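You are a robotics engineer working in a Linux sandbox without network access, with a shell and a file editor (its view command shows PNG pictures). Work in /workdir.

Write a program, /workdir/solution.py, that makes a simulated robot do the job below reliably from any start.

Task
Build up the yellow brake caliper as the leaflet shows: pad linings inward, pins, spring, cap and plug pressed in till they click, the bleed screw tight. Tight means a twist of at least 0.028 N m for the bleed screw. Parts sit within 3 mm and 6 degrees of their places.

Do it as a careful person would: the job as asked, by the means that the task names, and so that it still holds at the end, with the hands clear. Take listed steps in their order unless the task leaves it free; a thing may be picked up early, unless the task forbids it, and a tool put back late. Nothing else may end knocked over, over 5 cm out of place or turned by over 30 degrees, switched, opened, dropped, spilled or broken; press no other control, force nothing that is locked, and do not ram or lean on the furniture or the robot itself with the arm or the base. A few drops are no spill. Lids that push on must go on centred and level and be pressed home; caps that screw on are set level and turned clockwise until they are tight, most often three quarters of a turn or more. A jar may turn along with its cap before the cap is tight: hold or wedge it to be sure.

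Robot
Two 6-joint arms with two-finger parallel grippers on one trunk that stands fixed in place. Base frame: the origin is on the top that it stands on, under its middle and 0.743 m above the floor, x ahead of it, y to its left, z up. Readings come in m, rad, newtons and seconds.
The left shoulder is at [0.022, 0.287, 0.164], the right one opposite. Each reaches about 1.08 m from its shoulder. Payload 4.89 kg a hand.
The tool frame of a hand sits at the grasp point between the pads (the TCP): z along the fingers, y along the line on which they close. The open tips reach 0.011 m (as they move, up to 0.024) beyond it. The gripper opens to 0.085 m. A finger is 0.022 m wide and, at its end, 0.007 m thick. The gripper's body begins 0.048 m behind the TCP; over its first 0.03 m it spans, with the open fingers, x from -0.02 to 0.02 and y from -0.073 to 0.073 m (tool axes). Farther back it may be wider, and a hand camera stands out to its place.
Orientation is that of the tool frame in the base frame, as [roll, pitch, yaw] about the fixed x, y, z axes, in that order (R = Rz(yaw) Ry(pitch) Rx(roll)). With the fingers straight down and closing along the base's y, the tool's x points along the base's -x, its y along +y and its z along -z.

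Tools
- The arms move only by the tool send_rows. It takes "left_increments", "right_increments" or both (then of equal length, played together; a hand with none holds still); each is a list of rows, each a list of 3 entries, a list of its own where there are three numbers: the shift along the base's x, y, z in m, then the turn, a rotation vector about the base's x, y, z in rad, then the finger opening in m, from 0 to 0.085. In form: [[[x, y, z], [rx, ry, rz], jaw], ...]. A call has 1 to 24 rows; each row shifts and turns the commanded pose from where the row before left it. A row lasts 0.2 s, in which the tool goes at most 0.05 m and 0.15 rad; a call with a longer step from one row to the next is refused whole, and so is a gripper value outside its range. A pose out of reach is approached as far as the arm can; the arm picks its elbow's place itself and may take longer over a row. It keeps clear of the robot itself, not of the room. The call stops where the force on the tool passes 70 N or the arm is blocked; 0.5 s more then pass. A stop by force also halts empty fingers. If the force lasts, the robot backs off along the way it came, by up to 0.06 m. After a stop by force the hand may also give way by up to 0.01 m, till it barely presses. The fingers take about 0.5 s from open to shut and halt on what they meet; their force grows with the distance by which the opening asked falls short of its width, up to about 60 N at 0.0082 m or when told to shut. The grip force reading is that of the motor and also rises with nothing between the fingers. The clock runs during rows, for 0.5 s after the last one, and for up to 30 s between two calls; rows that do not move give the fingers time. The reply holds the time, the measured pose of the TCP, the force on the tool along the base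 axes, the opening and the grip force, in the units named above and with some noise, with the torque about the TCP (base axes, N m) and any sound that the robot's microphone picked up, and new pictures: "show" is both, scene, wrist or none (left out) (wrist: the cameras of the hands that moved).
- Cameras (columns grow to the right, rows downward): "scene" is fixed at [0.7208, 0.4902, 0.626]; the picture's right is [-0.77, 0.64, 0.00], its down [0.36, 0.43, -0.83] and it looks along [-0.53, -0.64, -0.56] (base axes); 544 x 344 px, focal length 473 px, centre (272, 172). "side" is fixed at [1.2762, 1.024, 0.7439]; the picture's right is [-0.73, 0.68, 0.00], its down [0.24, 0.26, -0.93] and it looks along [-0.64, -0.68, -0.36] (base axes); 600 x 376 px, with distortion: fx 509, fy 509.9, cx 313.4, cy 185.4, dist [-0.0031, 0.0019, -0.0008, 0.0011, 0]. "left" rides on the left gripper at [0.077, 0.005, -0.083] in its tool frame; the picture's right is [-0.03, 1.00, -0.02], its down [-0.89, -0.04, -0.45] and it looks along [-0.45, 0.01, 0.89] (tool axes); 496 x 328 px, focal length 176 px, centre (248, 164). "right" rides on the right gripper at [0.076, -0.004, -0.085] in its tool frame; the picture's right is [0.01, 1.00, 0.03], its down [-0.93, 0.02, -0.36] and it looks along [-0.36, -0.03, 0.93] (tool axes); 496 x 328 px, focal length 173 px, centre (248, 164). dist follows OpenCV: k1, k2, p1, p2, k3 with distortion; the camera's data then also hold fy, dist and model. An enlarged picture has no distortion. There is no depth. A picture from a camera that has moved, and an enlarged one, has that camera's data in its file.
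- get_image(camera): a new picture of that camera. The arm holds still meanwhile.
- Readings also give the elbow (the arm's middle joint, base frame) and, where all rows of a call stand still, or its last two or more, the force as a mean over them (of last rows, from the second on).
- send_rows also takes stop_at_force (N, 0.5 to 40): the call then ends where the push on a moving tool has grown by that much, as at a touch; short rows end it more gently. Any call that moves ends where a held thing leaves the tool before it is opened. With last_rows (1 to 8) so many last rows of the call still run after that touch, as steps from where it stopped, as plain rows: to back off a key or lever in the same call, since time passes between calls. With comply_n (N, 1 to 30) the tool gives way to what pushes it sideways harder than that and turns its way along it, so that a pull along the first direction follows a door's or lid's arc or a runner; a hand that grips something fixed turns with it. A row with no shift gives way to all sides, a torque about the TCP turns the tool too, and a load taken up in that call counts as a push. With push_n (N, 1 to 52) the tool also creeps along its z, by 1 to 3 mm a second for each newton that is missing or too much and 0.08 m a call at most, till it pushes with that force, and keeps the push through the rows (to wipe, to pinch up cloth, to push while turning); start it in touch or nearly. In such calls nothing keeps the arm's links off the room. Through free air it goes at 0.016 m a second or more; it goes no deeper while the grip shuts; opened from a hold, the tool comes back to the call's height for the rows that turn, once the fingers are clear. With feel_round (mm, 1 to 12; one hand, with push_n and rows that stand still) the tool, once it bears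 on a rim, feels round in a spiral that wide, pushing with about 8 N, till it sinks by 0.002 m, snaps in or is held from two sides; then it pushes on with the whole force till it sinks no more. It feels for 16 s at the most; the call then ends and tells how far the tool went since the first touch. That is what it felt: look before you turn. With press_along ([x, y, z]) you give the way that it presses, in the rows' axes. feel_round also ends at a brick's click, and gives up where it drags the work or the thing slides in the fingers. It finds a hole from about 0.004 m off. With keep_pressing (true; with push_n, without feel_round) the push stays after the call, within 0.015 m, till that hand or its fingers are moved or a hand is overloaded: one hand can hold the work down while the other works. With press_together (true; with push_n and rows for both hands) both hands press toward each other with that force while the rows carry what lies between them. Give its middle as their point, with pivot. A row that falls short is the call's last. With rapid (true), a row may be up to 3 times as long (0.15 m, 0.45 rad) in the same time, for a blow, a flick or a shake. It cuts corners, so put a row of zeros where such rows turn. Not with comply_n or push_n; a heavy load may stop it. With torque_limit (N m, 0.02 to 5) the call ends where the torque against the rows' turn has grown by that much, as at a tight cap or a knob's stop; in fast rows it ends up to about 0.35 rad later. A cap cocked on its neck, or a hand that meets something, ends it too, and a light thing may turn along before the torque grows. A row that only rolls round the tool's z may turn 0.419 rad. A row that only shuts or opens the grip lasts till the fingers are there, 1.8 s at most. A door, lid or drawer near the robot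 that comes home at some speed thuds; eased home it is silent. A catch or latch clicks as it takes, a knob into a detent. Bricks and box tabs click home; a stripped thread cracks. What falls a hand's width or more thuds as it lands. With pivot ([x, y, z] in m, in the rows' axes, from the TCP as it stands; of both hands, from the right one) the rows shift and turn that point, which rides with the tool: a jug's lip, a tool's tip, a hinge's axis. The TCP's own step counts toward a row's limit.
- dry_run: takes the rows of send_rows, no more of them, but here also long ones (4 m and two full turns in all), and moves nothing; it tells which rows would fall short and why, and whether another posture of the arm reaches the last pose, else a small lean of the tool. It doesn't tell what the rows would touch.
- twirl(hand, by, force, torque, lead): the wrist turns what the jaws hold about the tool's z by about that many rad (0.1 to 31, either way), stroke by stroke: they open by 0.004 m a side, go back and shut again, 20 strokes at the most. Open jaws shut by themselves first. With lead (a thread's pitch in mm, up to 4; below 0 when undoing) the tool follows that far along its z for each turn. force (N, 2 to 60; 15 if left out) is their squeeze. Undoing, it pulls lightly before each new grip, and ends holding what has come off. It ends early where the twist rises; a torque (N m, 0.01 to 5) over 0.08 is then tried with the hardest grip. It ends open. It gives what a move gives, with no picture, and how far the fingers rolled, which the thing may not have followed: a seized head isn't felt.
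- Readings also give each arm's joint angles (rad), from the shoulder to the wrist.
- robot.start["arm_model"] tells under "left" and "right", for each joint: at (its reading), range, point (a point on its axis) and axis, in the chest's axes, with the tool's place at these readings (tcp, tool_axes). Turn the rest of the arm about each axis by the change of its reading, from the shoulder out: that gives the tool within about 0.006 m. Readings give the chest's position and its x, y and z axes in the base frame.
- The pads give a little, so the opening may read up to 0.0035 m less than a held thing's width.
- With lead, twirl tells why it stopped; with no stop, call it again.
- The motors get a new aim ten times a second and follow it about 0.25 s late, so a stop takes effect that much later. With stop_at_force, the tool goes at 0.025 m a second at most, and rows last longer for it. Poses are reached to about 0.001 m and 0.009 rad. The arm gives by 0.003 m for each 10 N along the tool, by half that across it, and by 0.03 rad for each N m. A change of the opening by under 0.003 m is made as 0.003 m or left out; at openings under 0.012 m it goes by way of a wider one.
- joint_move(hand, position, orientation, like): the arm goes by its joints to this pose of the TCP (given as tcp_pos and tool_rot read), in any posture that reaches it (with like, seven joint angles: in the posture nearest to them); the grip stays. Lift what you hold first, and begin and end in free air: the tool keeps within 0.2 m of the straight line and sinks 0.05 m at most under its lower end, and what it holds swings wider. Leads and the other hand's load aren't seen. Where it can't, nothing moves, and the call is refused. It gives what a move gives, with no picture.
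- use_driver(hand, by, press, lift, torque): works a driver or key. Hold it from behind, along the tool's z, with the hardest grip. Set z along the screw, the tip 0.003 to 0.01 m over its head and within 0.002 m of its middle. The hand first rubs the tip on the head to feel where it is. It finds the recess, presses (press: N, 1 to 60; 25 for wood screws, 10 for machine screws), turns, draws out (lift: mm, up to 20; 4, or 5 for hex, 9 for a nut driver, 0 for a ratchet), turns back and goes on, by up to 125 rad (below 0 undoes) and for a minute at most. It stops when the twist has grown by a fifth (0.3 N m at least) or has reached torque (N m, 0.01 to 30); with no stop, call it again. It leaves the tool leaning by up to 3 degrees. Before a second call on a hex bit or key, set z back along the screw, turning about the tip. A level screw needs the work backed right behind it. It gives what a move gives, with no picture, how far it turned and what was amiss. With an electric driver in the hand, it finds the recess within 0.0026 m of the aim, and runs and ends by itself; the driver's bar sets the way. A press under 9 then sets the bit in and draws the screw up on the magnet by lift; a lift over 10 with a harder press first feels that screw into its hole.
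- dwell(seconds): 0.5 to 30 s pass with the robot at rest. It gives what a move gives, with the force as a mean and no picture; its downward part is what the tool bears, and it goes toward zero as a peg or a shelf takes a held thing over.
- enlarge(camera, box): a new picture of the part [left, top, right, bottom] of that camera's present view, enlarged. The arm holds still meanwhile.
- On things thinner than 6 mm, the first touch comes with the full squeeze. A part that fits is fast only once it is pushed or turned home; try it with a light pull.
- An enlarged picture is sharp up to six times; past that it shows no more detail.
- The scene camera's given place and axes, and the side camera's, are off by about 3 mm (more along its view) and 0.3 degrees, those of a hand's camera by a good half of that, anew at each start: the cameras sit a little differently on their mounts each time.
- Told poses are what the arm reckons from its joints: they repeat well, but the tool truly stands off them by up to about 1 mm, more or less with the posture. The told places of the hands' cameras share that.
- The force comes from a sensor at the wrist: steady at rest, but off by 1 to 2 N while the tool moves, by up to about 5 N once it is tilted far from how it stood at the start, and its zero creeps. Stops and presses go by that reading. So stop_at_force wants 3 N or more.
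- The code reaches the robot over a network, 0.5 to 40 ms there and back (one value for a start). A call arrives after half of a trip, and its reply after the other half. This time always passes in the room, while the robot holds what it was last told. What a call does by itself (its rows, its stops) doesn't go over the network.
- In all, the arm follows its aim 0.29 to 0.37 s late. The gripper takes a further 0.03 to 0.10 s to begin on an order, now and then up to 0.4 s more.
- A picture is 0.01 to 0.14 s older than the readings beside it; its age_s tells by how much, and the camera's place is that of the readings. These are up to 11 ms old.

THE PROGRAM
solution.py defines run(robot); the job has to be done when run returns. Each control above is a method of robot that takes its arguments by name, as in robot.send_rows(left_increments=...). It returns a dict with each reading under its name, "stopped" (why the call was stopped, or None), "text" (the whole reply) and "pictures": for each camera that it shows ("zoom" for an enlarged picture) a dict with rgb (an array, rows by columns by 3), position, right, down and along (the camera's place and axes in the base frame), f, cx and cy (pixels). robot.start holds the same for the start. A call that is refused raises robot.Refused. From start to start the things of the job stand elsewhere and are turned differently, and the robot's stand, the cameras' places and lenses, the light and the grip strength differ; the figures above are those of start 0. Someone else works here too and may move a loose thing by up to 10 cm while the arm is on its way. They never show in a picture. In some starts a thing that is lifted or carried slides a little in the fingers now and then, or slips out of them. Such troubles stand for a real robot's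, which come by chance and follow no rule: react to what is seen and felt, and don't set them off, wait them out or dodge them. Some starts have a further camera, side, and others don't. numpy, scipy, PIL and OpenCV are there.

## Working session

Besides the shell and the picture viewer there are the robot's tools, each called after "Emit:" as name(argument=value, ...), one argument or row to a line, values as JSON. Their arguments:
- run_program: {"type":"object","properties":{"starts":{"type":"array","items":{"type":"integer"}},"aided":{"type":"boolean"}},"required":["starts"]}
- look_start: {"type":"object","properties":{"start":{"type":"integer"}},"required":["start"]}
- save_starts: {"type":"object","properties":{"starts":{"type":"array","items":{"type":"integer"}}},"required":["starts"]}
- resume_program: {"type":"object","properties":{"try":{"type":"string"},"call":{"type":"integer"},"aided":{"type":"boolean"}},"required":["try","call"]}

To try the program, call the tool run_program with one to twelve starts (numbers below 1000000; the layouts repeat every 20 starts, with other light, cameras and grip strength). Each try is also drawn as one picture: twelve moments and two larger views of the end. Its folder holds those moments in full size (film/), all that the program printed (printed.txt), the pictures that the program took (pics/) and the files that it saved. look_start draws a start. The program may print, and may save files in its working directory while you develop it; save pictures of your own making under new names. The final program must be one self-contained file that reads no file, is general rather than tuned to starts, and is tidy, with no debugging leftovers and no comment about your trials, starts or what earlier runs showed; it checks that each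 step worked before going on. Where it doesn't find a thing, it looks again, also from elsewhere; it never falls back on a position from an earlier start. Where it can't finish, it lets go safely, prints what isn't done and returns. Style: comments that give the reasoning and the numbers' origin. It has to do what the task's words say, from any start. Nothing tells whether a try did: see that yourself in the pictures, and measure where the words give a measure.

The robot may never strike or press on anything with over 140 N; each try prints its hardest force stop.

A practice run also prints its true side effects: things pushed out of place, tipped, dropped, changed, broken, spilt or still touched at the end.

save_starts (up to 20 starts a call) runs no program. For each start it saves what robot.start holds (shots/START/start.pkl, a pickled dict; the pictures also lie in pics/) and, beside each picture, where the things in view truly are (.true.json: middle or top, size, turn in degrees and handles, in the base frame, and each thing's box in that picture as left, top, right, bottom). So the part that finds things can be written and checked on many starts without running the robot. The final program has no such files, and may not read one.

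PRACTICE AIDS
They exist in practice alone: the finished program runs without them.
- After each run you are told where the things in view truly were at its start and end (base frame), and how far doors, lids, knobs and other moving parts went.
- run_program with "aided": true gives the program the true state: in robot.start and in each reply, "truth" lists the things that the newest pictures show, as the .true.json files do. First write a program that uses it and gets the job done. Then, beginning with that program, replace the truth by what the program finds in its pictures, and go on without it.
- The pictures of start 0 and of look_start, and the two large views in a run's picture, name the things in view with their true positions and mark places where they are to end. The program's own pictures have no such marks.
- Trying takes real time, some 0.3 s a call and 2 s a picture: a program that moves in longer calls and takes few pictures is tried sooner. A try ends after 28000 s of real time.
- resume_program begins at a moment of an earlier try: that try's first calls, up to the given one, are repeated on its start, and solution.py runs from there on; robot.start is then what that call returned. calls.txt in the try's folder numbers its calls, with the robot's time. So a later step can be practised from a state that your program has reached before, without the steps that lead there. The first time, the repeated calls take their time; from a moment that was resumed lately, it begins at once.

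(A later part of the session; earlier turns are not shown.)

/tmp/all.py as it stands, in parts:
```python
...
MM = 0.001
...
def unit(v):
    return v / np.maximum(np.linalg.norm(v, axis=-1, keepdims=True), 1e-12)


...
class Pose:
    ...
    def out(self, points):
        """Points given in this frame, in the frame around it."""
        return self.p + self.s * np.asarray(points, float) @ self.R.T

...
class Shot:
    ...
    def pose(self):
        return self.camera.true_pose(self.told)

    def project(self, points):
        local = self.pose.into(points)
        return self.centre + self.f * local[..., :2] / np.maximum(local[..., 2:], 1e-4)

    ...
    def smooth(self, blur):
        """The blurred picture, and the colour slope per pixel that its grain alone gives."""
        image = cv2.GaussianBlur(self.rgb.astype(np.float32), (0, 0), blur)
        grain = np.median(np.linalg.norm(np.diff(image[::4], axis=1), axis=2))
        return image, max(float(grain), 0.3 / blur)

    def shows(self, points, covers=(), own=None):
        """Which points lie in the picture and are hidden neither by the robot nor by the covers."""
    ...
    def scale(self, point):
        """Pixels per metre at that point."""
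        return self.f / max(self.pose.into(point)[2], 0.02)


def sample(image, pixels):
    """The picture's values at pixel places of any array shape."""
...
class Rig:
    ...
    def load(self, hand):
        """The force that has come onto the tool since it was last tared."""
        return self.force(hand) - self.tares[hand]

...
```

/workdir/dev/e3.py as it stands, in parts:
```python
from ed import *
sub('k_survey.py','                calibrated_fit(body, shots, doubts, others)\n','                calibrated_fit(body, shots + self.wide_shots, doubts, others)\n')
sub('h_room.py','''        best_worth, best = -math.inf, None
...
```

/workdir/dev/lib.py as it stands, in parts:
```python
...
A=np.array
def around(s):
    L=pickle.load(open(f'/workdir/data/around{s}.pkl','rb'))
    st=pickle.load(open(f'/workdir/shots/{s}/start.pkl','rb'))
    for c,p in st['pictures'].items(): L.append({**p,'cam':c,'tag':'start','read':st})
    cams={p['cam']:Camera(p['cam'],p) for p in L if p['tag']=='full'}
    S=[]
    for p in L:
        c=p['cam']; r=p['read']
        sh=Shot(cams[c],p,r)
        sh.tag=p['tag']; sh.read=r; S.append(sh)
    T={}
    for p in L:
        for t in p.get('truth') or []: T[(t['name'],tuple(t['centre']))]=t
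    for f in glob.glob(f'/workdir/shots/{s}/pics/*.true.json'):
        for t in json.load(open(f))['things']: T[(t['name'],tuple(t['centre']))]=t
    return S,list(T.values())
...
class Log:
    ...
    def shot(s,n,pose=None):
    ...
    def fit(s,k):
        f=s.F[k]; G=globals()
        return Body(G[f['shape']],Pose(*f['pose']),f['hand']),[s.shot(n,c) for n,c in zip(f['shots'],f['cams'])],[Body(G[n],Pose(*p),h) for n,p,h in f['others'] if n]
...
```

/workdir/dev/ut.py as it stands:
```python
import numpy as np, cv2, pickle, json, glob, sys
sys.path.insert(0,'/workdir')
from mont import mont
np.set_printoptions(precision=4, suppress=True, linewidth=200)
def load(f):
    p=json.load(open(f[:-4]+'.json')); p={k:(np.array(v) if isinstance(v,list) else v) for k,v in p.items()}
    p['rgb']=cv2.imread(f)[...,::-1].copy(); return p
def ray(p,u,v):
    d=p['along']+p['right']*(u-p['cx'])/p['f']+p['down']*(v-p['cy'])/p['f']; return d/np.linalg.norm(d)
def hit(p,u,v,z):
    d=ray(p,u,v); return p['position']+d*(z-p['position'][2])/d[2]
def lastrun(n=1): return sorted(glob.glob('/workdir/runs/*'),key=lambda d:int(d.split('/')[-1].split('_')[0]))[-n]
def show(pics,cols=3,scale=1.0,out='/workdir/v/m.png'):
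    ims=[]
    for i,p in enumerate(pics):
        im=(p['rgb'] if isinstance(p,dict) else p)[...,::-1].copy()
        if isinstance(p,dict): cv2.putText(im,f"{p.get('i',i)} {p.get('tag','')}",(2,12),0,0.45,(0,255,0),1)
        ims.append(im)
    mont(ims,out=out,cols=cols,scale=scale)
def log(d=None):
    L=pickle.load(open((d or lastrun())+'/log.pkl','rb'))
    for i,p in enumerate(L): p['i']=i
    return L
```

Emit:
run_program(
  starts=[96,104,105,106,107,108,109,110,111,112,113,114],
)

```text
start 96: the program ran to its end; ended at 561 s after 423 calls; force stops 0; side effects: none; picture: runs/043_start96/film.png
truly, at the start (base frame, m): caliper pad middle [0.461, -0.414, 0.044], turned 76.0 degrees; caliper pad middle [0.394, -0.397, 0.044], turned 76.0 degrees; pad pin middle [0.508, 0.031, 0.026], turned 62.0 degrees; pad pin middle [0.531, 0.074, 0.026], turned 62.0 degrees; pad spring middle [0.293, -0.36, 0.007], turned 102.0 degrees; bleed screw middle [0.51, 0.142, 0.018], turned -51.0 degrees; dust cap middle [0.555, 0.09, 0.021], turned 157.0 degrees; inlet plug middle [0.534, 0.185, 0.015], turned 0.0 degrees; small parts block middle [0.537, 0.099, 0.01], turned 62.0 degrees; pad rack middle [0.428, -0.406, 0.008], turned 76.0 degrees; leaflet middle [0.217, -0.005, 0.129], turned 75.0 degrees
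truly, at the end (base frame, m): caliper pad middle [0.507, -0.156, 0.064], turned -97.0 degrees; caliper pad middle [0.47, -0.15, 0.064], turned 83.0 degrees; pad pin middle [0.492, -0.177, 0.092], turned 83.0 degrees; pad pin middle [0.498, -0.13, 0.092], turned 83.0 degrees; pad spring middle [0.489, -0.153, 0.102], turned 83.0 degrees; bleed screw middle [0.451, -0.093, 0.103], turned -86.0 degrees; dust cap middle [0.451, -0.093, 0.116], turned 151.0 degrees; inlet plug middle [0.437, -0.202, 0.1], turned -39.0 degrees
real 540 s, cpu 43, 79 pictures, 214 MB

start 104: the program ran to its end; ended at 534 s after 402 calls; force stops 0; side effects: none; picture: runs/043_start104/film.png
truly, at the start (base frame, m): caliper pad middle [0.182, -0.267, 0.045], turned -98.0 degrees; caliper pad middle [0.116, -0.258, 0.045], turned -98.0 degrees; pad pin middle [0.095, 0.166, 0.028], turned 97.0 degrees; pad pin middle [0.089, 0.213, 0.028], turned 97.0 degrees; pad spring middle [0.03, -0.254, 0.009], turned 91.0 degrees; bleed screw middle [0.035, 0.254, 0.02], turned -29.0 degrees; dust cap middle [0.128, 0.26, 0.022], turned 99.0 degrees; inlet plug middle [0.029, 0.301, 0.017], turned -125.0 degrees; pad rack middle [0.149, -0.263, 0.01], turned 82.0 degrees
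truly, at the end (base frame, m): caliper pad middle [0.117, -0.043, 0.064], turned 93.0 degrees; caliper pad middle [0.154, -0.04, 0.064], turned -87.0 degrees; pad pin middle [0.143, -0.064, 0.091], turned 93.0 degrees; pad pin middle [0.141, -0.019, 0.091], turned 93.0 degrees; pad spring middle [0.135, -0.042, 0.101], turned 93.0 degrees; bleed screw middle [0.089, 0.009, 0.102], turned -148.0 degrees; dust cap middle [0.089, 0.009, 0.114], turned 99.0 degrees; inlet plug middle [0.095, -0.097, 0.099], turned -159.0 degrees
real 527 s, cpu 53, 83 pictures, 215 MB

start 105: the program ran to its end; ended at 506 s after 394 calls; force stops 0; side effects: none; picture: runs/043_start105/film.png
truly, at the start (base frame, m): caliper pad middle [0.513, -0.416, 0.045], turned 80.0 degrees; caliper pad middle [0.446, -0.405, 0.045], turned 80.0 degrees; pad pin middle [0.531, 0.084, 0.027], turned 91.0 degrees; pad pin middle [0.529, 0.132, 0.027], turned 91.0 degrees; pad spring middle [0.346, -0.381, 0.009], turned 85.0 degrees; bleed screw middle [0.478, 0.18, 0.019], turned 103.0 degrees; dust cap middle [0.562, 0.166, 0.022], turned -71.0 degrees; inlet plug middle [0.477, 0.228, 0.017], turned -113.0 degrees; small parts block middle [0.523, 0.156, 0.012], turned 91.0 degrees; pad rack middle [0.479, -0.41, 0.01], turned 80.0 degrees; leaflet middle [0.284, 0.026, 0.12], turned 77.0 degrees
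truly, at the end (base frame, m): caliper pad middle [0.469, -0.128, 0.065], turned 86.0 degrees; caliper pad middle [0.506, -0.13, 0.065], turned -94.0 degrees; pad pin middle [0.496, -0.106, 0.093], turned 86.0 degrees; pad pin middle [0.492, -0.153, 0.093], turned 86.0 degrees; pad spring middle [0.488, -0.129, 0.102], turned 86.0 degrees; bleed screw middle [0.447, -0.072, 0.104], turned -173.0 degrees; dust cap middle [0.447, -0.072, 0.116], turned -107.0 degrees; inlet plug middle [0.44, -0.181, 0.101], turned -147.0 degrees
real 484 s, cpu 49, 82 pictures, 213 MB

start 106: the program ran to its end; ended at 972 s after 827 calls; force stops 0; side effects: none; picture: runs/043_start106/film.png
truly, at the start (base frame, m): caliper pad middle [0.054, 0.135, 0.044], turned 90.0 degrees; caliper pad middle [0.123, 0.135, 0.044], turned 90.0 degrees; pad pin middle [0.221, -0.234, 0.025], turned -83.0 degrees; pad pin middle [0.227, -0.283, 0.025], turned -83.0 degrees; pad spring middle [0.194, 0.23, 0.006], turned -93.0 degrees; bleed screw middle [0.283, -0.326, 0.017], turned -40.0 degrees; dust cap middle [0.198, -0.328, 0.02], turned -157.0 degrees; inlet plug middle [0.29, -0.376, 0.015], turned -92.0 degrees; leaflet middle [0.44, -0.158, 0.129], turned -90.0 degrees; small parts block middle [0.236, -0.307, 0.009], turned -83.0 degrees
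truly, at the end (base frame, m): caliper pad middle [0.115, -0.052, 0.064], turned 89.0 degrees; caliper pad middle [0.153, -0.053, 0.064], turned -91.0 degrees; pad pin middle [0.128, -0.028, 0.092], turned -90.0 degrees; pad pin middle [0.127, -0.076, 0.092], turned -91.0 degrees; pad spring middle [0.134, -0.052, 0.102], turned -91.0 degrees; bleed screw middle [0.179, -0.108, 0.103], turned -13.0 degrees; dust cap middle [0.179, -0.108, 0.116], turned -142.0 degrees; inlet plug middle [0.181, 0.003, 0.1], turned -107.0 degrees
first pin: stopped in row 5 (left hand): the held thing left the tool; the commanded pose is now the measured one
first pin: it is no longer where it was seen
first pin: it snags on its way in
second pin: stopped in row 5 (left hand): the held thing left the tool; the commanded pose is now the measured one
real 867 s, cpu 117, 213 pictures, 225 MB

start 107: the program ran to its end; ended at 501 s after 400 calls; force stops 0; side effects: none; picture: runs/043_start107/film.png
truly, at the start (base frame, m): caliper pad middle [0.51, -0.216, 0.042], turned 116.0 degrees; caliper pad middle [0.449, -0.246, 0.042], turned 116.0 degrees; pad pin middle [0.307, 0.135, 0.024], turned 126.0 degrees; pad pin middle [0.278, 0.174, 0.024], turned 126.0 degrees; pad spring middle [0.313, -0.215, 0.005], turned 114.0 degrees; bleed screw middle [0.21, 0.183, 0.016], turned -77.0 degrees; dust cap middle [0.265, 0.249, 0.019], turned -33.0 degrees; inlet plug middle [0.181, 0.222, 0.013], turned -127.0 degrees; pad rack middle [0.48, -0.231, 0.006], turned 116.0 degrees; leaflet middle [0.179, -0.266, 0.121], turned 125.0 degrees; small parts block middle [0.259, 0.19, 0.008], turned 126.0 degrees
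truly, at the end (base frame, m): caliper pad middle [0.328, -0.04, 0.061], turned 130.0 degrees; caliper pad middle [0.358, -0.016, 0.061], turned -49.0 degrees; pad pin middle [0.363, -0.041, 0.089], turned 131.0 degrees; pad pin middle [0.333, -0.006, 0.089], turned 130.0 degrees; pad spring middle [0.343, -0.028, 0.099], turned 131.0 degrees; bleed screw middle [0.273, -0.016, 0.1], turned -94.0 degrees; dust cap middle [0.273, -0.016, 0.112], turned -66.0 degrees; inlet plug middle [0.344, -0.099, 0.097], turned -153.0 degrees
real 498 s, cpu 45, 82 pictures, 217 MB

start 108: the program ran to its end; ended at 521 s after 396 calls; force stops 0; side effects: none; picture: runs/043_start108/film.png
truly, at the start (base frame, m): caliper pad middle [0.505, -0.363, 0.05], turned 139.0 degrees; caliper pad middle [0.46, -0.415, 0.05], turned 139.0 degrees; pad pin middle [0.516, 0.032, 0.032], turned 74.0 degrees; pad pin middle [0.529, 0.08, 0.032], turned 74.0 degrees; pad spring middle [0.301, -0.373, 0.013], turned 84.0 degrees; bleed screw middle [0.494, 0.141, 0.024], turned 89.0 degrees; dust cap middle [0.578, 0.101, 0.026], turned -30.0 degrees; inlet plug middle [0.507, 0.189, 0.021], turned 172.0 degrees; pad rack middle [0.483, -0.389, 0.014], turned 139.0 degrees; small parts block middle [0.53, 0.105, 0.016], turned 74.0 degrees; leaflet middle [0.279, -0.018, 0.141], turned 84.0 degrees
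truly, at the end (base frame, m): caliper pad middle [0.474, -0.153, 0.07], turned 86.0 degrees; caliper pad middle [0.512, -0.156, 0.07], turned -95.0 degrees; pad pin middle [0.497, -0.178, 0.098], turned 86.0 degrees; pad pin middle [0.5, -0.131, 0.098], turned 85.0 degrees; pad spring middle [0.492, -0.154, 0.108], turned 85.0 degrees; bleed screw middle [0.451, -0.095, 0.109], turned 164.0 degrees; dust cap middle [0.451, -0.095, 0.122], turned -52.0 degrees; inlet plug middle [0.442, -0.206, 0.106], turned 153.0 degrees
real 500 s, cpu 49, 81 pictures, 213 MB

start 109: the program ran to its end; ended at 514 s after 400 calls; force stops 0; side effects: none; picture: runs/043_start109/film.png
truly, at the start (base frame, m): caliper pad middle [0.43, -0.36, 0.05], turned -109.0 degrees; caliper pad middle [0.374, -0.32, 0.05], turned -110.0 degrees; pad pin middle [0.418, 0.061, 0.032], turned 73.0 degrees; pad pin middle [0.432, 0.107, 0.032], turned 73.0 degrees; pad spring middle [0.269, -0.348, 0.013], turned 77.0 degrees; bleed screw middle [0.399, 0.168, 0.024], turned -125.0 degrees; dust cap middle [0.466, 0.173, 0.026], turned -142.0 degrees; inlet plug middle [0.414, 0.215, 0.021], turned -49.0 degrees; pad rack middle [0.399, -0.35, 0.014], turned 71.0 degrees; small parts block middle [0.434, 0.132, 0.016], turned 73.0 degrees; leaflet middle [0.189, -0.033, 0.133], turned 92.0 degrees
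truly, at the end (base frame, m): caliper pad middle [0.467, -0.159, 0.069], turned -92.0 degrees; caliper pad middle [0.429, -0.157, 0.069], turned 88.0 degrees; pad pin middle [0.453, -0.182, 0.097], turned 88.0 degrees; pad pin middle [0.455, -0.136, 0.097], turned 88.0 degrees; pad spring middle [0.448, -0.159, 0.106], turned 88.0 degrees; bleed screw middle [0.405, -0.103, 0.108], turned 25.0 degrees; dust cap middle [0.405, -0.103, 0.12], turned -158.0 degrees; inlet plug middle [0.401, -0.211, 0.105], turned -94.0 degrees
real 509 s, cpu 57, 86 pictures, 215 MB

start 110: the program ran to its end; ended at 552 s after 420 calls; force stops 0; side effects: none; picture: runs/043_start110/film.png
truly, at the start (base frame, m): caliper pad middle [0.147, -0.28, 0.041], turned 44.0 degrees; caliper pad middle [0.101, -0.232, 0.041], turned 44.0 degrees; pad pin middle [0.219, 0.097, 0.024], turned 101.0 degrees; pad pin middle [0.21, 0.143, 0.024], turned 101.0 degrees; pad spring middle [0.006, -0.292, 0.006], turned 113.0 degrees; bleed screw middle [0.154, 0.179, 0.016], turned 146.0 degrees; dust cap middle [0.21, 0.207, 0.019], turned -165.0 degrees; inlet plug middle [0.145, 0.225, 0.014], turned 65.0 degrees
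truly, at the end (base frame, m): caliper pad middle [0.157, -0.049, 0.06], turned -90.0 degrees; caliper pad middle [0.12, -0.049, 0.06], turned 90.0 degrees; pad pin middle [0.144, -0.072, 0.087], turned 90.0 degrees; pad pin middle [0.144, -0.027, 0.087], turned 90.0 degrees; pad spring middle [0.138, -0.049, 0.096], turned 89.0 degrees; bleed screw middle [0.095, 0.003, 0.097], turned -34.0 degrees; dust cap middle [0.095, 0.003, 0.109], turned -165.0 degrees; inlet plug middle [0.095, -0.101, 0.095], turned 37.0 degrees
front pad: stopped in row 9 (left hand): the held thing left the tool; the commanded pose is now the measured one
real 514 s, cpu 56, 79 pictures, 218 MB

start 111: the program ran to its end; ended at 529 s after 404 calls; force stops 0; side effects: none; picture: runs/043_start111/film.png
truly, at the start (base frame, m): caliper pad middle [0.529, -0.451, 0.046], turned 70.0 degrees; caliper pad middle [0.466, -0.428, 0.046], turned 70.0 degrees; pad pin middle [0.588, 0.034, 0.028], turned 95.0 degrees; pad pin middle [0.584, 0.082, 0.028], turned 95.0 degrees; pad spring middle [0.237, -0.337, 0.01], turned 58.0 degrees; bleed screw middle [0.532, 0.125, 0.021], turned -14.0 degrees; dust cap middle [0.584, 0.119, 0.023], turned 30.0 degrees; inlet plug middle [0.528, 0.172, 0.018], turned 32.0 degrees; pad rack middle [0.497, -0.439, 0.011], turned 70.0 degrees; small parts block middle [0.577, 0.105, 0.013], turned 95.0 degrees; leaflet middle [0.293, -0.021, 0.131], turned 82.0 degrees
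truly, at the end (base frame, m): caliper pad middle [0.505, -0.16, 0.065], turned -96.0 degrees; caliper pad middle [0.468, -0.155, 0.065], turned 84.0 degrees; pad pin middle [0.495, -0.135, 0.092], turned 83.0 degrees; pad pin middle [0.49, -0.18, 0.092], turned 84.0 degrees; pad spring middle [0.486, -0.157, 0.102], turned 83.0 degrees; bleed screw middle [0.449, -0.1, 0.103], turned 18.0 degrees; dust cap middle [0.449, -0.1, 0.115], turned 5.0 degrees; inlet plug middle [0.437, -0.205, 0.1], turned -11.0 degrees
real 519 s, cpu 51, 84 pictures, 215 MB

start 112: the program ran to its end; ended at 439 s after 354 calls; force stops 0; side effects: none; picture: runs/043_start112/film.png
truly, at the start (base frame, m): caliper pad middle [0.526, -0.31, 0.046], turned 82.0 degrees; caliper pad middle [0.459, -0.301, 0.046], turned 82.0 degrees; pad pin middle [0.496, 0.098, 0.029], turned 117.0 degrees; pad pin middle [0.474, 0.14, 0.029], turned 117.0 degrees; pad spring middle [0.332, -0.318, 0.01], turned 81.0 degrees; bleed screw middle [0.409, 0.16, 0.021], turned 135.0 degrees; dust cap middle [0.47, 0.167, 0.023], turned -22.0 degrees; inlet plug middle [0.386, 0.203, 0.018], turned 63.0 degrees; pad rack middle [0.493, -0.306, 0.011], turned 82.0 degrees; small parts block middle [0.458, 0.159, 0.013], turned 117.0 degrees
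truly, at the end (base frame, m): caliper pad middle [0.491, -0.087, 0.065], turned -84.0 degrees; caliper pad middle [0.455, -0.09, 0.065], turned 96.0 degrees; pad pin middle [0.477, -0.065, 0.093], turned 96.0 degrees; pad pin middle [0.482, -0.111, 0.093], turned 96.0 degrees; pad spring middle [0.473, -0.089, 0.103], turned 96.0 degrees; bleed screw middle [0.424, -0.04, 0.104], turned -134.0 degrees; dust cap middle [0.424, -0.04, 0.116], turned -32.0 degrees; inlet plug middle [0.435, -0.147, 0.101], turned 74.0 degrees
real 443 s, cpu 46, 78 pictures, 213 MB

start 113: the program ran to its end; ended at 552 s after 428 calls; force stops 0; side effects: none; picture: runs/043_start113/film.png
truly, at the start (base frame, m): caliper pad middle [0.17, 0.236, 0.042], turned 77.0 degrees; caliper pad middle [0.235, 0.222, 0.042], turned 77.0 degrees; pad pin middle [0.127, -0.155, 0.024], turned -126.0 degrees; pad pin middle [0.1, -0.194, 0.024], turned -126.0 degrees; pad spring middle [0.337, 0.197, 0.006], turned -103.0 degrees; bleed screw middle [0.111, -0.261, 0.016], turned -93.0 degrees; dust cap middle [0.041, -0.194, 0.019], turned 105.0 degrees; inlet plug middle [0.083, -0.3, 0.014], turned 51.0 degrees; leaflet middle [0.404, -0.134, 0.117], turned -74.0 degrees; brake cleaner can middle [0.629, 0.516, 0.093], turned -87.0 degrees
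truly, at the end (base frame, m): caliper pad middle [0.158, 0.053, 0.061], turned -94.0 degrees; caliper pad middle [0.122, 0.056, 0.061], turned 85.0 degrees; pad pin middle [0.136, 0.078, 0.088], turned -95.0 degrees; pad pin middle [0.132, 0.032, 0.088], turned -94.0 degrees; pad spring middle [0.14, 0.055, 0.098], turned -95.0 degrees; bleed screw middle [0.179, -0.002, 0.099], turned -61.0 degrees; dust cap middle [0.179, -0.002, 0.111], turned 129.0 degrees; inlet plug middle [0.188, 0.104, 0.096], turned 82.0 degrees
inlet plug: the left hand cannot get down to it this way
real 548 s, cpu 55, 88 pictures, 218 MB

start 114: the program ran to its end; ended at 480 s after 379 calls; force stops 0; side effects: none; picture: runs/043_start114/film.png
truly, at the start (base frame, m): caliper pad middle [0.523, -0.248, 0.049], turned 66.0 degrees; caliper pad middle [0.462, -0.221, 0.049], turned 66.0 degrees; pad pin middle [0.419, 0.177, 0.031], turned 60.0 degrees; pad pin middle [0.443, 0.218, 0.031], turned 60.0 degrees; pad spring middle [0.378, -0.22, 0.013], turned 101.0 degrees; bleed screw middle [0.424, 0.284, 0.023], turned -19.0 degrees; dust cap middle [0.494, 0.238, 0.026], turned 46.0 degrees; inlet plug middle [0.448, 0.325, 0.021], turned 86.0 degrees; pad rack middle [0.493, -0.235, 0.014], turned 66.0 degrees; small parts block middle [0.45, 0.242, 0.016], turned 60.0 degrees
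truly, at the end (base frame, m): caliper pad middle [0.45, -0.027, 0.068], turned 92.0 degrees; caliper pad middle [0.487, -0.025, 0.068], turned -88.0 degrees; pad pin middle [0.476, -0.048, 0.095], turned 92.0 degrees; pad pin middle [0.474, -0.003, 0.095], turned 92.0 degrees; pad spring middle [0.469, -0.026, 0.105], turned 92.0 degrees; bleed screw middle [0.423, 0.026, 0.106], turned 168.0 degrees; dust cap middle [0.423, 0.026, 0.118], turned 32.0 degrees; inlet plug middle [0.427, -0.081, 0.103], turned 57.0 degrees
real 479 s, cpu 45, 79 pictures, 211 MB
```

```bash
cd /workdir/dev && ls ../runs/043_start96 | grep -v shot; sed -n '/^LEAFLET/,/^$/p' ../src/c_models.py; grep -n "LEAFLET" ../src/c_models.py; cat > t39.py <<'EOF'
from lib import *
ims=[]
for d in sorted(glob.glob('/workdir/runs/04[013]_*'),key=lambda d:int(d.split('start')[-1])%20):
    s=int(d.split('start')[-1])
    L=Log(d); K=[i for i,f in enumerate(L.F) if f['caller']=='calibrated_fit']
    if len(K)<3 and '043' in d or len(K)<2: continue
    b,shots,o=L.fit(K[-1]); row=[]
    for x0 in (-1,1):
        xs,ys=np.meshgrid(np.linspace(x0*100,x0*40,120)[::x0*-1],np.linspace(75,25,100))
        P=b.pose.out(MM*np.dstack([xs,ys,0*xs+6.1]))
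        best=max(shots,key=lambda sh:sh.shows(P[::5,::5].reshape(-1,3),[b]).mean()**2*sh.scale(b.pose.p)**.5)
        row.append(sample(best.smooth(0.7)[0],best.project(P)).clip(0,255).astype(np.uint8))
    im=np.hstack(row); cv2.putText(im,str(s),(2,12),0,0.45,(255,0,255),1); ims.append(im)
show(ims,6)
EOF
python t39.py
```

```text
calls.txt
film
film.png
log.pkl
pics
printed.txt
solution.py
trace.txt
113:RACK, BLOCK, LEAFLET = rack_shape(), block_shape(), leaflet_shape()
```

View /workdir/v/m.png

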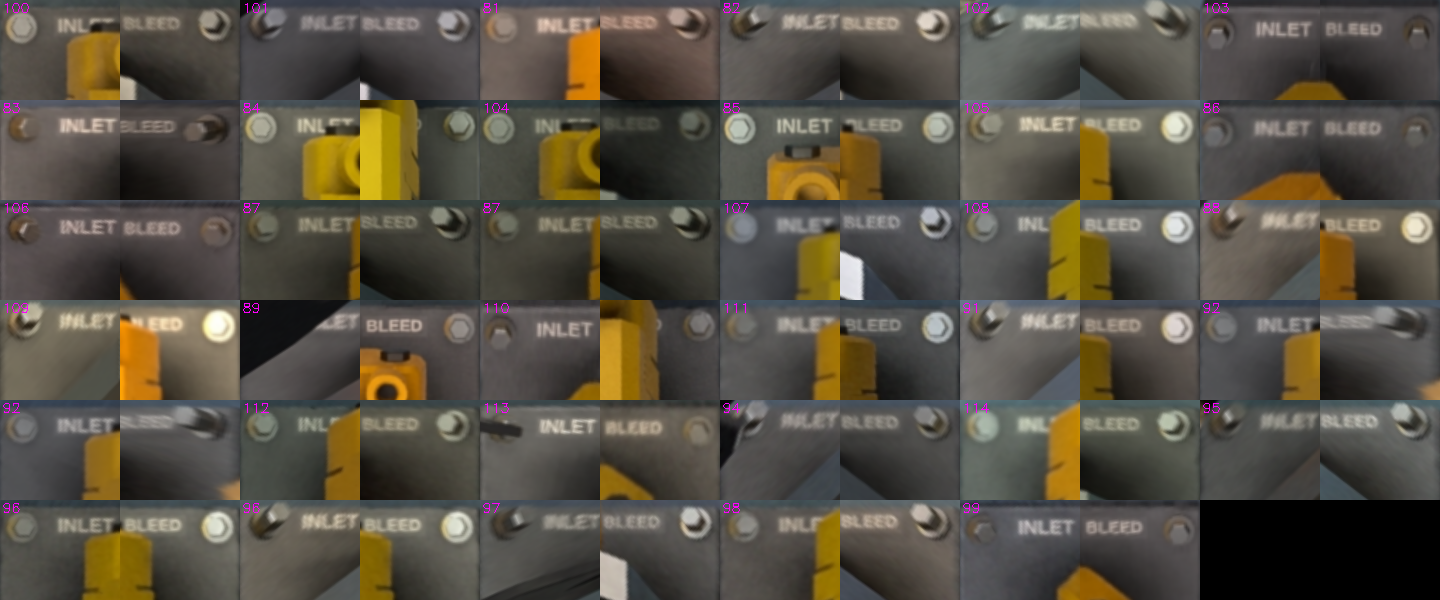

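```bash
cd /workdir/dev && sed -n '/^def leaflet_shape/,/^RACK/p' ../src/c_models.py
```

```text
def leaflet_shape():
    """Origin under the middle; the printed board leans back by 30 degrees, towards +y."""
    board = prism([(-95, 0), (-92, 0), (58, 261.5), (56, 262.5)], (-207, 207))
    ribs = [prism([(-90, 2), (79, 2), (8, 174)], (x - 1, x + 1)) for x in (-124, 124)]
    base = box((-92, 95), (-207, 207), (0, 2))
    return Shape([solid[:, [1, 0, 2]] for solid in (board, base)],
                 blinds=[rib[:, [1, 0, 2]] for rib in ribs])


# Pin: origin where the shank leaves the head, x towards the point.
PIN_LENGTH, HEAD_LENGTH = 80.0, 11.0
PIN_HEAD = turned(ZERO, 0, [(-HEAD_LENGTH, 4.7), (0, 4.7)])
PIN = Shape([turned(ZERO, 0, [(0, 2.65), (75, 2.65), (PIN_LENGTH, 1)]), PIN_HEAD], patch=Shape([PIN_HEAD]))

# Screw, plug and cap: origin in the middle of the top, z up.
SCREW_LENGTH, PLUG_LENGTH, CAP_LENGTH = 30.4, 22.7, 14.0
SCREW = Shape([turned(ZERO, 2, [(0, 2.35), (-4.1, 3.5), (-7, 3.5)]),
               turned(ZERO, 2, [(-11.3, 6.3), (-19.7, 6.3)], 6),
               turned(ZERO, 2, [(-19.5, 4.8), (-SCREW_LENGTH, 4.8)])],
              blinds=[turned(ZERO, 2, [(-7, 2.6), (-11, 2.6)], 12)])
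PLUG = Shape([turned(ZERO, 2, [(0, 6.2), (-11.5, 6.2)]),
              turned(ZERO, 2, [(-11.5, 8.6), (-13.3, 8.6)]),
              turned(ZERO, 2, [(-13, 4.4), (-PLUG_LENGTH, 4.0)])])
# The cap is dead black, so its top is drawn rounded: then only its outline counts.
CAP = Shape([turned(ZERO, 2, [(1.8 * math.cos(a) - 1.8, 4.6 + 1.8 * math.sin(a))
                              for a in np.linspace(0, math.pi / 2, 5)] + [(-CAP_LENGTH, 6.4)])])
CALIPER, PAD, SPRING = caliper_shape(), pad_shape(), spring_shape()
RACK, BLOCK, LEAFLET = rack_shape(), block_shape(), leaflet_shape()
```

```bash
cd /workdir/dev && cat > t40.py <<'EOF'
from lib import *
cand={}
for d in sorted(glob.glob('/workdir/runs/04[013]_*')):
    s=int(d.split('start')[-1])
    L=Log(d); K=[i for i,f in enumerate(L.F) if f['shape']=='LEAFLET']
    k=max(K,key=lambda i:L.F[i]['match']); b,_,o=L.fit(k)
    xs,t=np.meshgrid(np.linspace(-207,207,390),np.linspace(1,0,280))
    P=b.pose.out(MM*np.dstack([xs,-95+151*t,262*t])); n=b.pose.R@A([0,-0.866,0.5])
    st=pickle.load(open(f'/workdir/shots/{s}/start.pkl','rb')) if os.path.exists(f'/workdir/shots/{s}/start.pkl') else None
    shots=[L.shot(i) for i in range(min(30,len(L.S)))]
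    sc=lambda sh:sh.shows(P[::20,::20].reshape(-1,3),o).mean()**3*sh.scale(b.pose.p)*max(0,unit(sh.pose.p-b.pose.p)@n)**.5
    best=max(shots,key=sc)
    im=sample(best.smooth(0.7)[0],best.project(P)).clip(0,255).astype(np.uint8); cv2.putText(im,str(s),(2,12),0,0.45,(255,0,255),1)
    if sc(best)>cand.get(s%20,(0,))[0]: cand[s%20]=(sc(best),im)
show([cand[k][1] for k in sorted(cand)],5)
EOF
python t40.py
```

```text
(no output)
```

View /workdir/v/m.png

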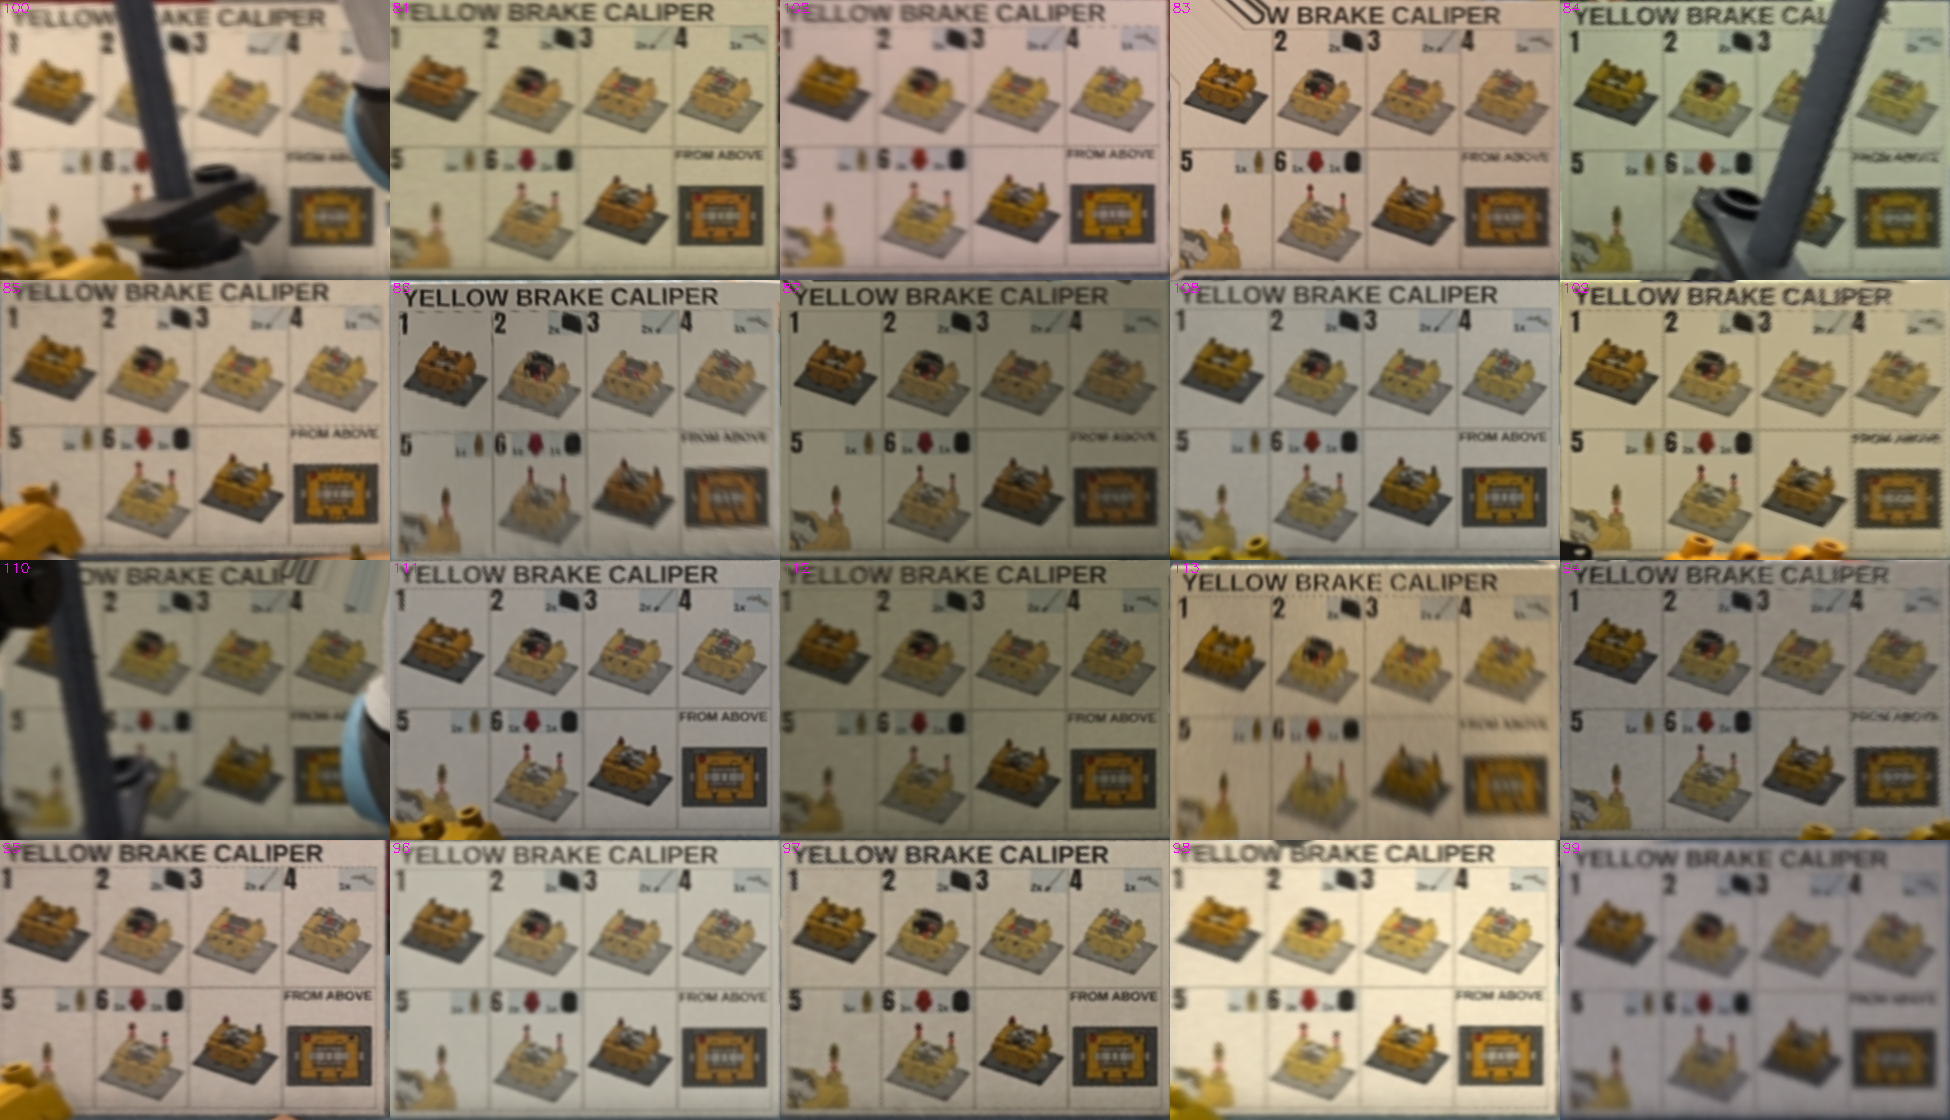

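```bash
cd /workdir && grep -E "PLAN|PRINT|MEASURE|DRY" runs/043_start106/trace.txt | cut -c1-190; grep -E "PLAN|PRINT|DRY" runs/043_start113/trace.txt | tail -6| cut -c1-330; cat dev/tr.sh
```

```text
  11.7 PLAN back pad left   lean 0 cost 0.00 short 0.000 [[0.89, 0.26, 0.09, 2.45], [1.09, 0.46, 0.11, -0.5]]
  75.2 MEASURE back pad  [ 1.  -0.2  0. ] 0.2
  75.2 PLAN front pad left   lean 0 cost 0.00 short 0.000 [[1.12, 0.25, 0.09, -0.45], [1.18, 0.45, 0.11, -0.41]]
 100.2 MEASURE front pad  [0.2 0.2 0.2] 0.9
 107.3 PLAN first pin left   lean 0 cost 1.50 short 0.054 [[1.12, 0.66, 0.04, -1.91], [1.22, 0.43, 0.11, -1.94]]
 125.6 PRINT first pin: stopped in row 5 (left hand): the held thing left the tool; the commanded pose is now the measured one
 127.6 PLAN first pin left   lean 0 cost 1.50 short 0.050 [[1.14, 0.66, 0.04, 1.26], [1.22, 0.43, 0.11, -1.94]]
 138.6 PRINT first pin: it is no longer where it was seen
 249.1  DRY row 7, 8, 9 (row 7: the arm would meet the other arm; short by 0.024 m and 0.087 rad; no clear posture reaches the last pose from here; it does with the tool turned by [0.524, 0.
 249.1  DRY row 10, 11, 12, 13 (row 10: the arm would meet the other arm; short by 0.008 m and 0.035 rad; no clear posture reaches the last pose from here; it does with the tool turned by [0
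 249.1  DRY row 11 (row 11: the arm would meet the other arm; short by 0.02 m and 0.0 rad; no clear posture reaches the last pose from here; it does with the tool turned by [0.524, 0.0, 0.0]
 249.1  DRY row 12, 13, 14, 15 (row 12: the arm would meet the other arm; short by 0.006 m and 0.017 rad; no clear posture reaches the last pose from here; it does with the tool turned by [0
 256.3  DRY row 22 (row 22: the arm would meet the other arm; short by 0.043 m and 0.052 rad; no clear posture reaches the last pose from here; it does with the tool turned by [0.524, 0.0, 0
 256.3  DRY row 24 (row 24: the arm would meet the other arm; short by 0.019 m and 0.0 rad; no clear posture reaches the last pose from here; it does with the tool turned by [0.524, 0.0, 0.0
 256.3  DRY row 13, 14 (row 13: the arm would meet the other arm; short by 0.022 m and 0.017 rad; no clear posture reaches the last pose from here; it does with the tool turned by [0.524, 0.
 256.3  DRY row 15 (row 15: the arm would meet the other arm; short by 0.02 m and 0.0 rad; no clear posture reaches the last pose from here; it does with the tool turned by [0.524, 0.0, 0.0]
 256.3  DRY row 16, 17 (row 16: the arm would meet the other arm; short by 0.019 m and 0.0 rad; no clear posture reaches the last pose from here; it does with the tool turned by [0.524, 0.0,
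 256.3  DRY row 18 (row 18: the arm would meet the other arm; short by 0.02 m and 0.0 rad; no clear posture reaches the last pose from here; it does with the tool turned by [0.524, 0.0, 0.0]
 286.6  DRY row 22 (row 22: the arm would meet the other arm; short by 0.012 m and 0.017 rad; no clear posture reaches the last pose from here; it does with the tool turned by [0.192, 0.192,
 286.6  DRY row 23 (row 23: the arm would meet the other arm; short by 0.01 m and 0.0 rad; no clear posture reaches the last pose from here; it does with the tool turned by [0.192, 0.192, 0.
 286.6  DRY row 14 (row 14: the arm would meet the other arm; short by 0.014 m and 0.0 rad; no clear posture reaches the last pose from here; it does with the tool turned by [0.192, 0.192, 0
 286.6  DRY row 15 (row 15: the arm would meet the other arm; short by 0.01 m and 0.0 rad; no clear posture reaches the last pose from here; it does with the tool turned by [0.192, 0.192, 0.
 286.6  DRY row 17 (row 17: the arm would meet the other arm; short by 0.015 m and 0.0 rad; no clear posture reaches the last pose from here; it does with the tool turned by [0.192, 0.192, 0
 286.6  DRY row 18 (row 18: the arm would meet the other arm; short by 0.01 m and 0.0 rad; no clear posture reaches the last pose from here; it does with the tool turned by [0.192, 0.192, 0.
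 288.3  DRY row 22 (row 22: the arm would meet the other arm; short by 0.009 m and 0.017 rad; no clear posture reaches the last pose from here; it does with the tool turned by [0.192, 0.192,
 288.3  DRY row 23 (row 23: the arm would meet the other arm; short by 0.01 m and 0.0 rad; no clear posture reaches the last pose from here; it does with the tool turned by [0.192, 0.192, 0.
 288.3  DRY row 14 (row 14: the arm would meet the other arm; short by 0.014 m and 0.0 rad; no clear posture reaches the last pose from here; it does with the tool turned by [0.192, 0.192, 0
 288.3  DRY row 15 (row 15: the arm would meet the other arm; short by 0.01 m and 0.0 rad; no clear posture reaches the last pose from here; it does with the tool turned by [0.192, 0.192, 0.
 288.3  DRY row 17 (row 17: the arm would meet the other arm; short by 0.015 m and 0.0 rad; no clear posture reaches the last pose from here; it does with the tool turned by [0.192, 0.192, 0
 288.3  DRY row 18 (row 18: the arm would meet the other arm; short by 0.01 m and 0.0 rad; no clear posture reaches the last pose from here; it does with the tool turned by [0.192, 0.192, 0.
 303.5 PLAN first pin left   lean 2 cost 1.78 short 0.052 [[1.11, 0.66, 0.04, -1.81], [1.22, 0.43, 0.11, -1.93]]
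 405.5  DRY row 12 (row 12: the arm would meet the other arm; short by 0.019 m and 0.017 rad; another posture of the arm reaches the last pose)
 421.1 PRINT first pin: it snags on its way in
 436.3 PLAN first pin left   lean 0 cost 1.50 short 0.054 [[1.11, 0.67, 0.04, -1.88], [1.22, 0.43, 0.11, -1.93]]
 477.6 MEASURE first pin  [ -0.4 -50.1  -5.8] 5.9
 477.6 PLAN first pin right begun  lean 6 cost 1.06 short 0.032 [[1.22, 0.37, 0.11, -1.9], [1.17, 0.37, 0.11, -1.96]]
 531.6 MEASURE first pin  [ -0.2 -33.1   0.7] 0.7
 531.6 PLAN first pin right begun  lean 1 cost 0.60 short 0.009 [[1.23, 0.37, 0.11, -1.89], [1.17, 0.37, 0.11, -1.96]]
 554.9 MEASURE first pin  [ 0.  -9.1 -0.7] 1.2
 554.9 PLAN first pin right begun  lean 1 cost 0.00 short 0.000 [[1.19, 0.37, 0.11, -1.94], [1.17, 0.37, 0.11, -1.96]]
 572.4 MEASURE first pin fast [-0.  -1.  -0.3] 0.8
 572.4 PLAN second pin left   lean 0 cost 1.40 short 0.049 [[1.15, 0.71, 0.04, -1.88], [1.26, 0.48, 0.11, -1.9]]
 594.7 PRINT second pin: stopped in row 5 (left hand): the held thing left the tool; the commanded pose is now the measured one
 596.7 PLAN second pin left   lean 0 cost 1.50 short 0.054 [[1.15, 0.71, 0.04, -1.86], [1.26, 0.48, 0.11, -1.9]]
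 621.0 MEASURE second pin  [ -0.8 -53.4  -5.9] 5.3
 621.0 PLAN second pin left begun  lean 5 cost 0.22 short 0.000 [[1.36, 0.48, 0.1, -1.81], [1.25, 0.48, 0.11, -1.91]]
 644.9 MEASURE second pin fast [ 0.1 -1.3 -1. ] 1.5
 659.6 PLAN spring right   lean 0 cost 0.00 short 0.000 [[1.16, 0.65, 0.03, 1.22], [1.01, 0.35, 0.13, 1.02]]
 698.9 MEASURE spring fast [-0.  -0.   0.1] 0.0
 698.9 PLAN bleed screw left   lean 0 cost 0.00 short 0.000 [[1.11, 0.77, 0.04, -0.69], [1.1, 0.53, 0.13, 1.61]]
 903.3 MEASURE bleed screw fast [-0.2 -0.1  0.3] 0.4
 903.3 PLAN inlet plug left   lean 0 cost 0.00 short 0.000 [[1.13, 0.82, 0.04, 0.21], [0.98, 0.41, 0.13, -0.09]]
 933.7 MEASURE inlet plug fast [-0.1 -0.1  0.4] 0.5
 933.7 PLAN dust cap left   lean 0 cost 0.00 short 0.000 [[1.21, 0.75, 0.04, -0.1], [1.1, 0.53, 0.14, 0.04]]
 965.3 MEASURE dust cap fast [-0.3 -0.1  0.4] 1.3
 972.4 PRINT real 867 s, cpu 117, 213 pictures, 225 MB
 476.4 PLAN inlet plug left   lean 0 cost 0.12 short 0.000 [[1.35, 0.7, 0.04, 0.21], [0.79, 0.31, 0.12, 0.18]]
 484.4  DRY row 1 (row 1: the arm would meet the robot's body; short by 0.003 m and 0.0 rad; no clear posture reaches the last pose from here; it does with the tool turned by [-0.105, 0.227, -0.052] rad about the base axes)
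 484.4 PRINT inlet plug: the left hand cannot get down to it this way
 484.4 PLAN inlet plug left   lean 0 cost 0.12 short 0.000 [[1.35, 0.7, 0.04, -0.32], [0.78, 0.31, 0.12, -0.35]]
 508.4 PLAN dust cap left   lean 0 cost 0.12 short 0.000 [[1.38, 0.6, 0.04, -0.18], [0.99, 0.42, 0.13, -0.14]]
 551.6 PRINT real 548 s, cpu 55, 88 pictures, 218 MB
#!/bin/bash
# tr.sh run from to [width]: compact trace lines (from/to: line numbers or /regex/)
d=$(ls -d /workdir/runs/*$1 | tail -1)
sed -n "$2,$3p" $d/trace.txt | sed -E "s/\{'stop_at_force': ([0-9.]+)\}/S\1/; s/install //; s/, /,/g; s/ s[01]\.[0-9]{3}//; s/'//g; s/-0\.0([],])/0\1/g; s/([[,])0\.0([],])/\10\2/g; s/\{stopped: .?stopped in row ([0-9]+) \([a-z]+ hand\): the (force on the tool changed|torque grew)[^}]*(got\"|measured one)/{STOP\1/; s/([0-9]\.[0-9]{3})[0-9e-]+/\1/g" | cut -c1-${4:-170}
```

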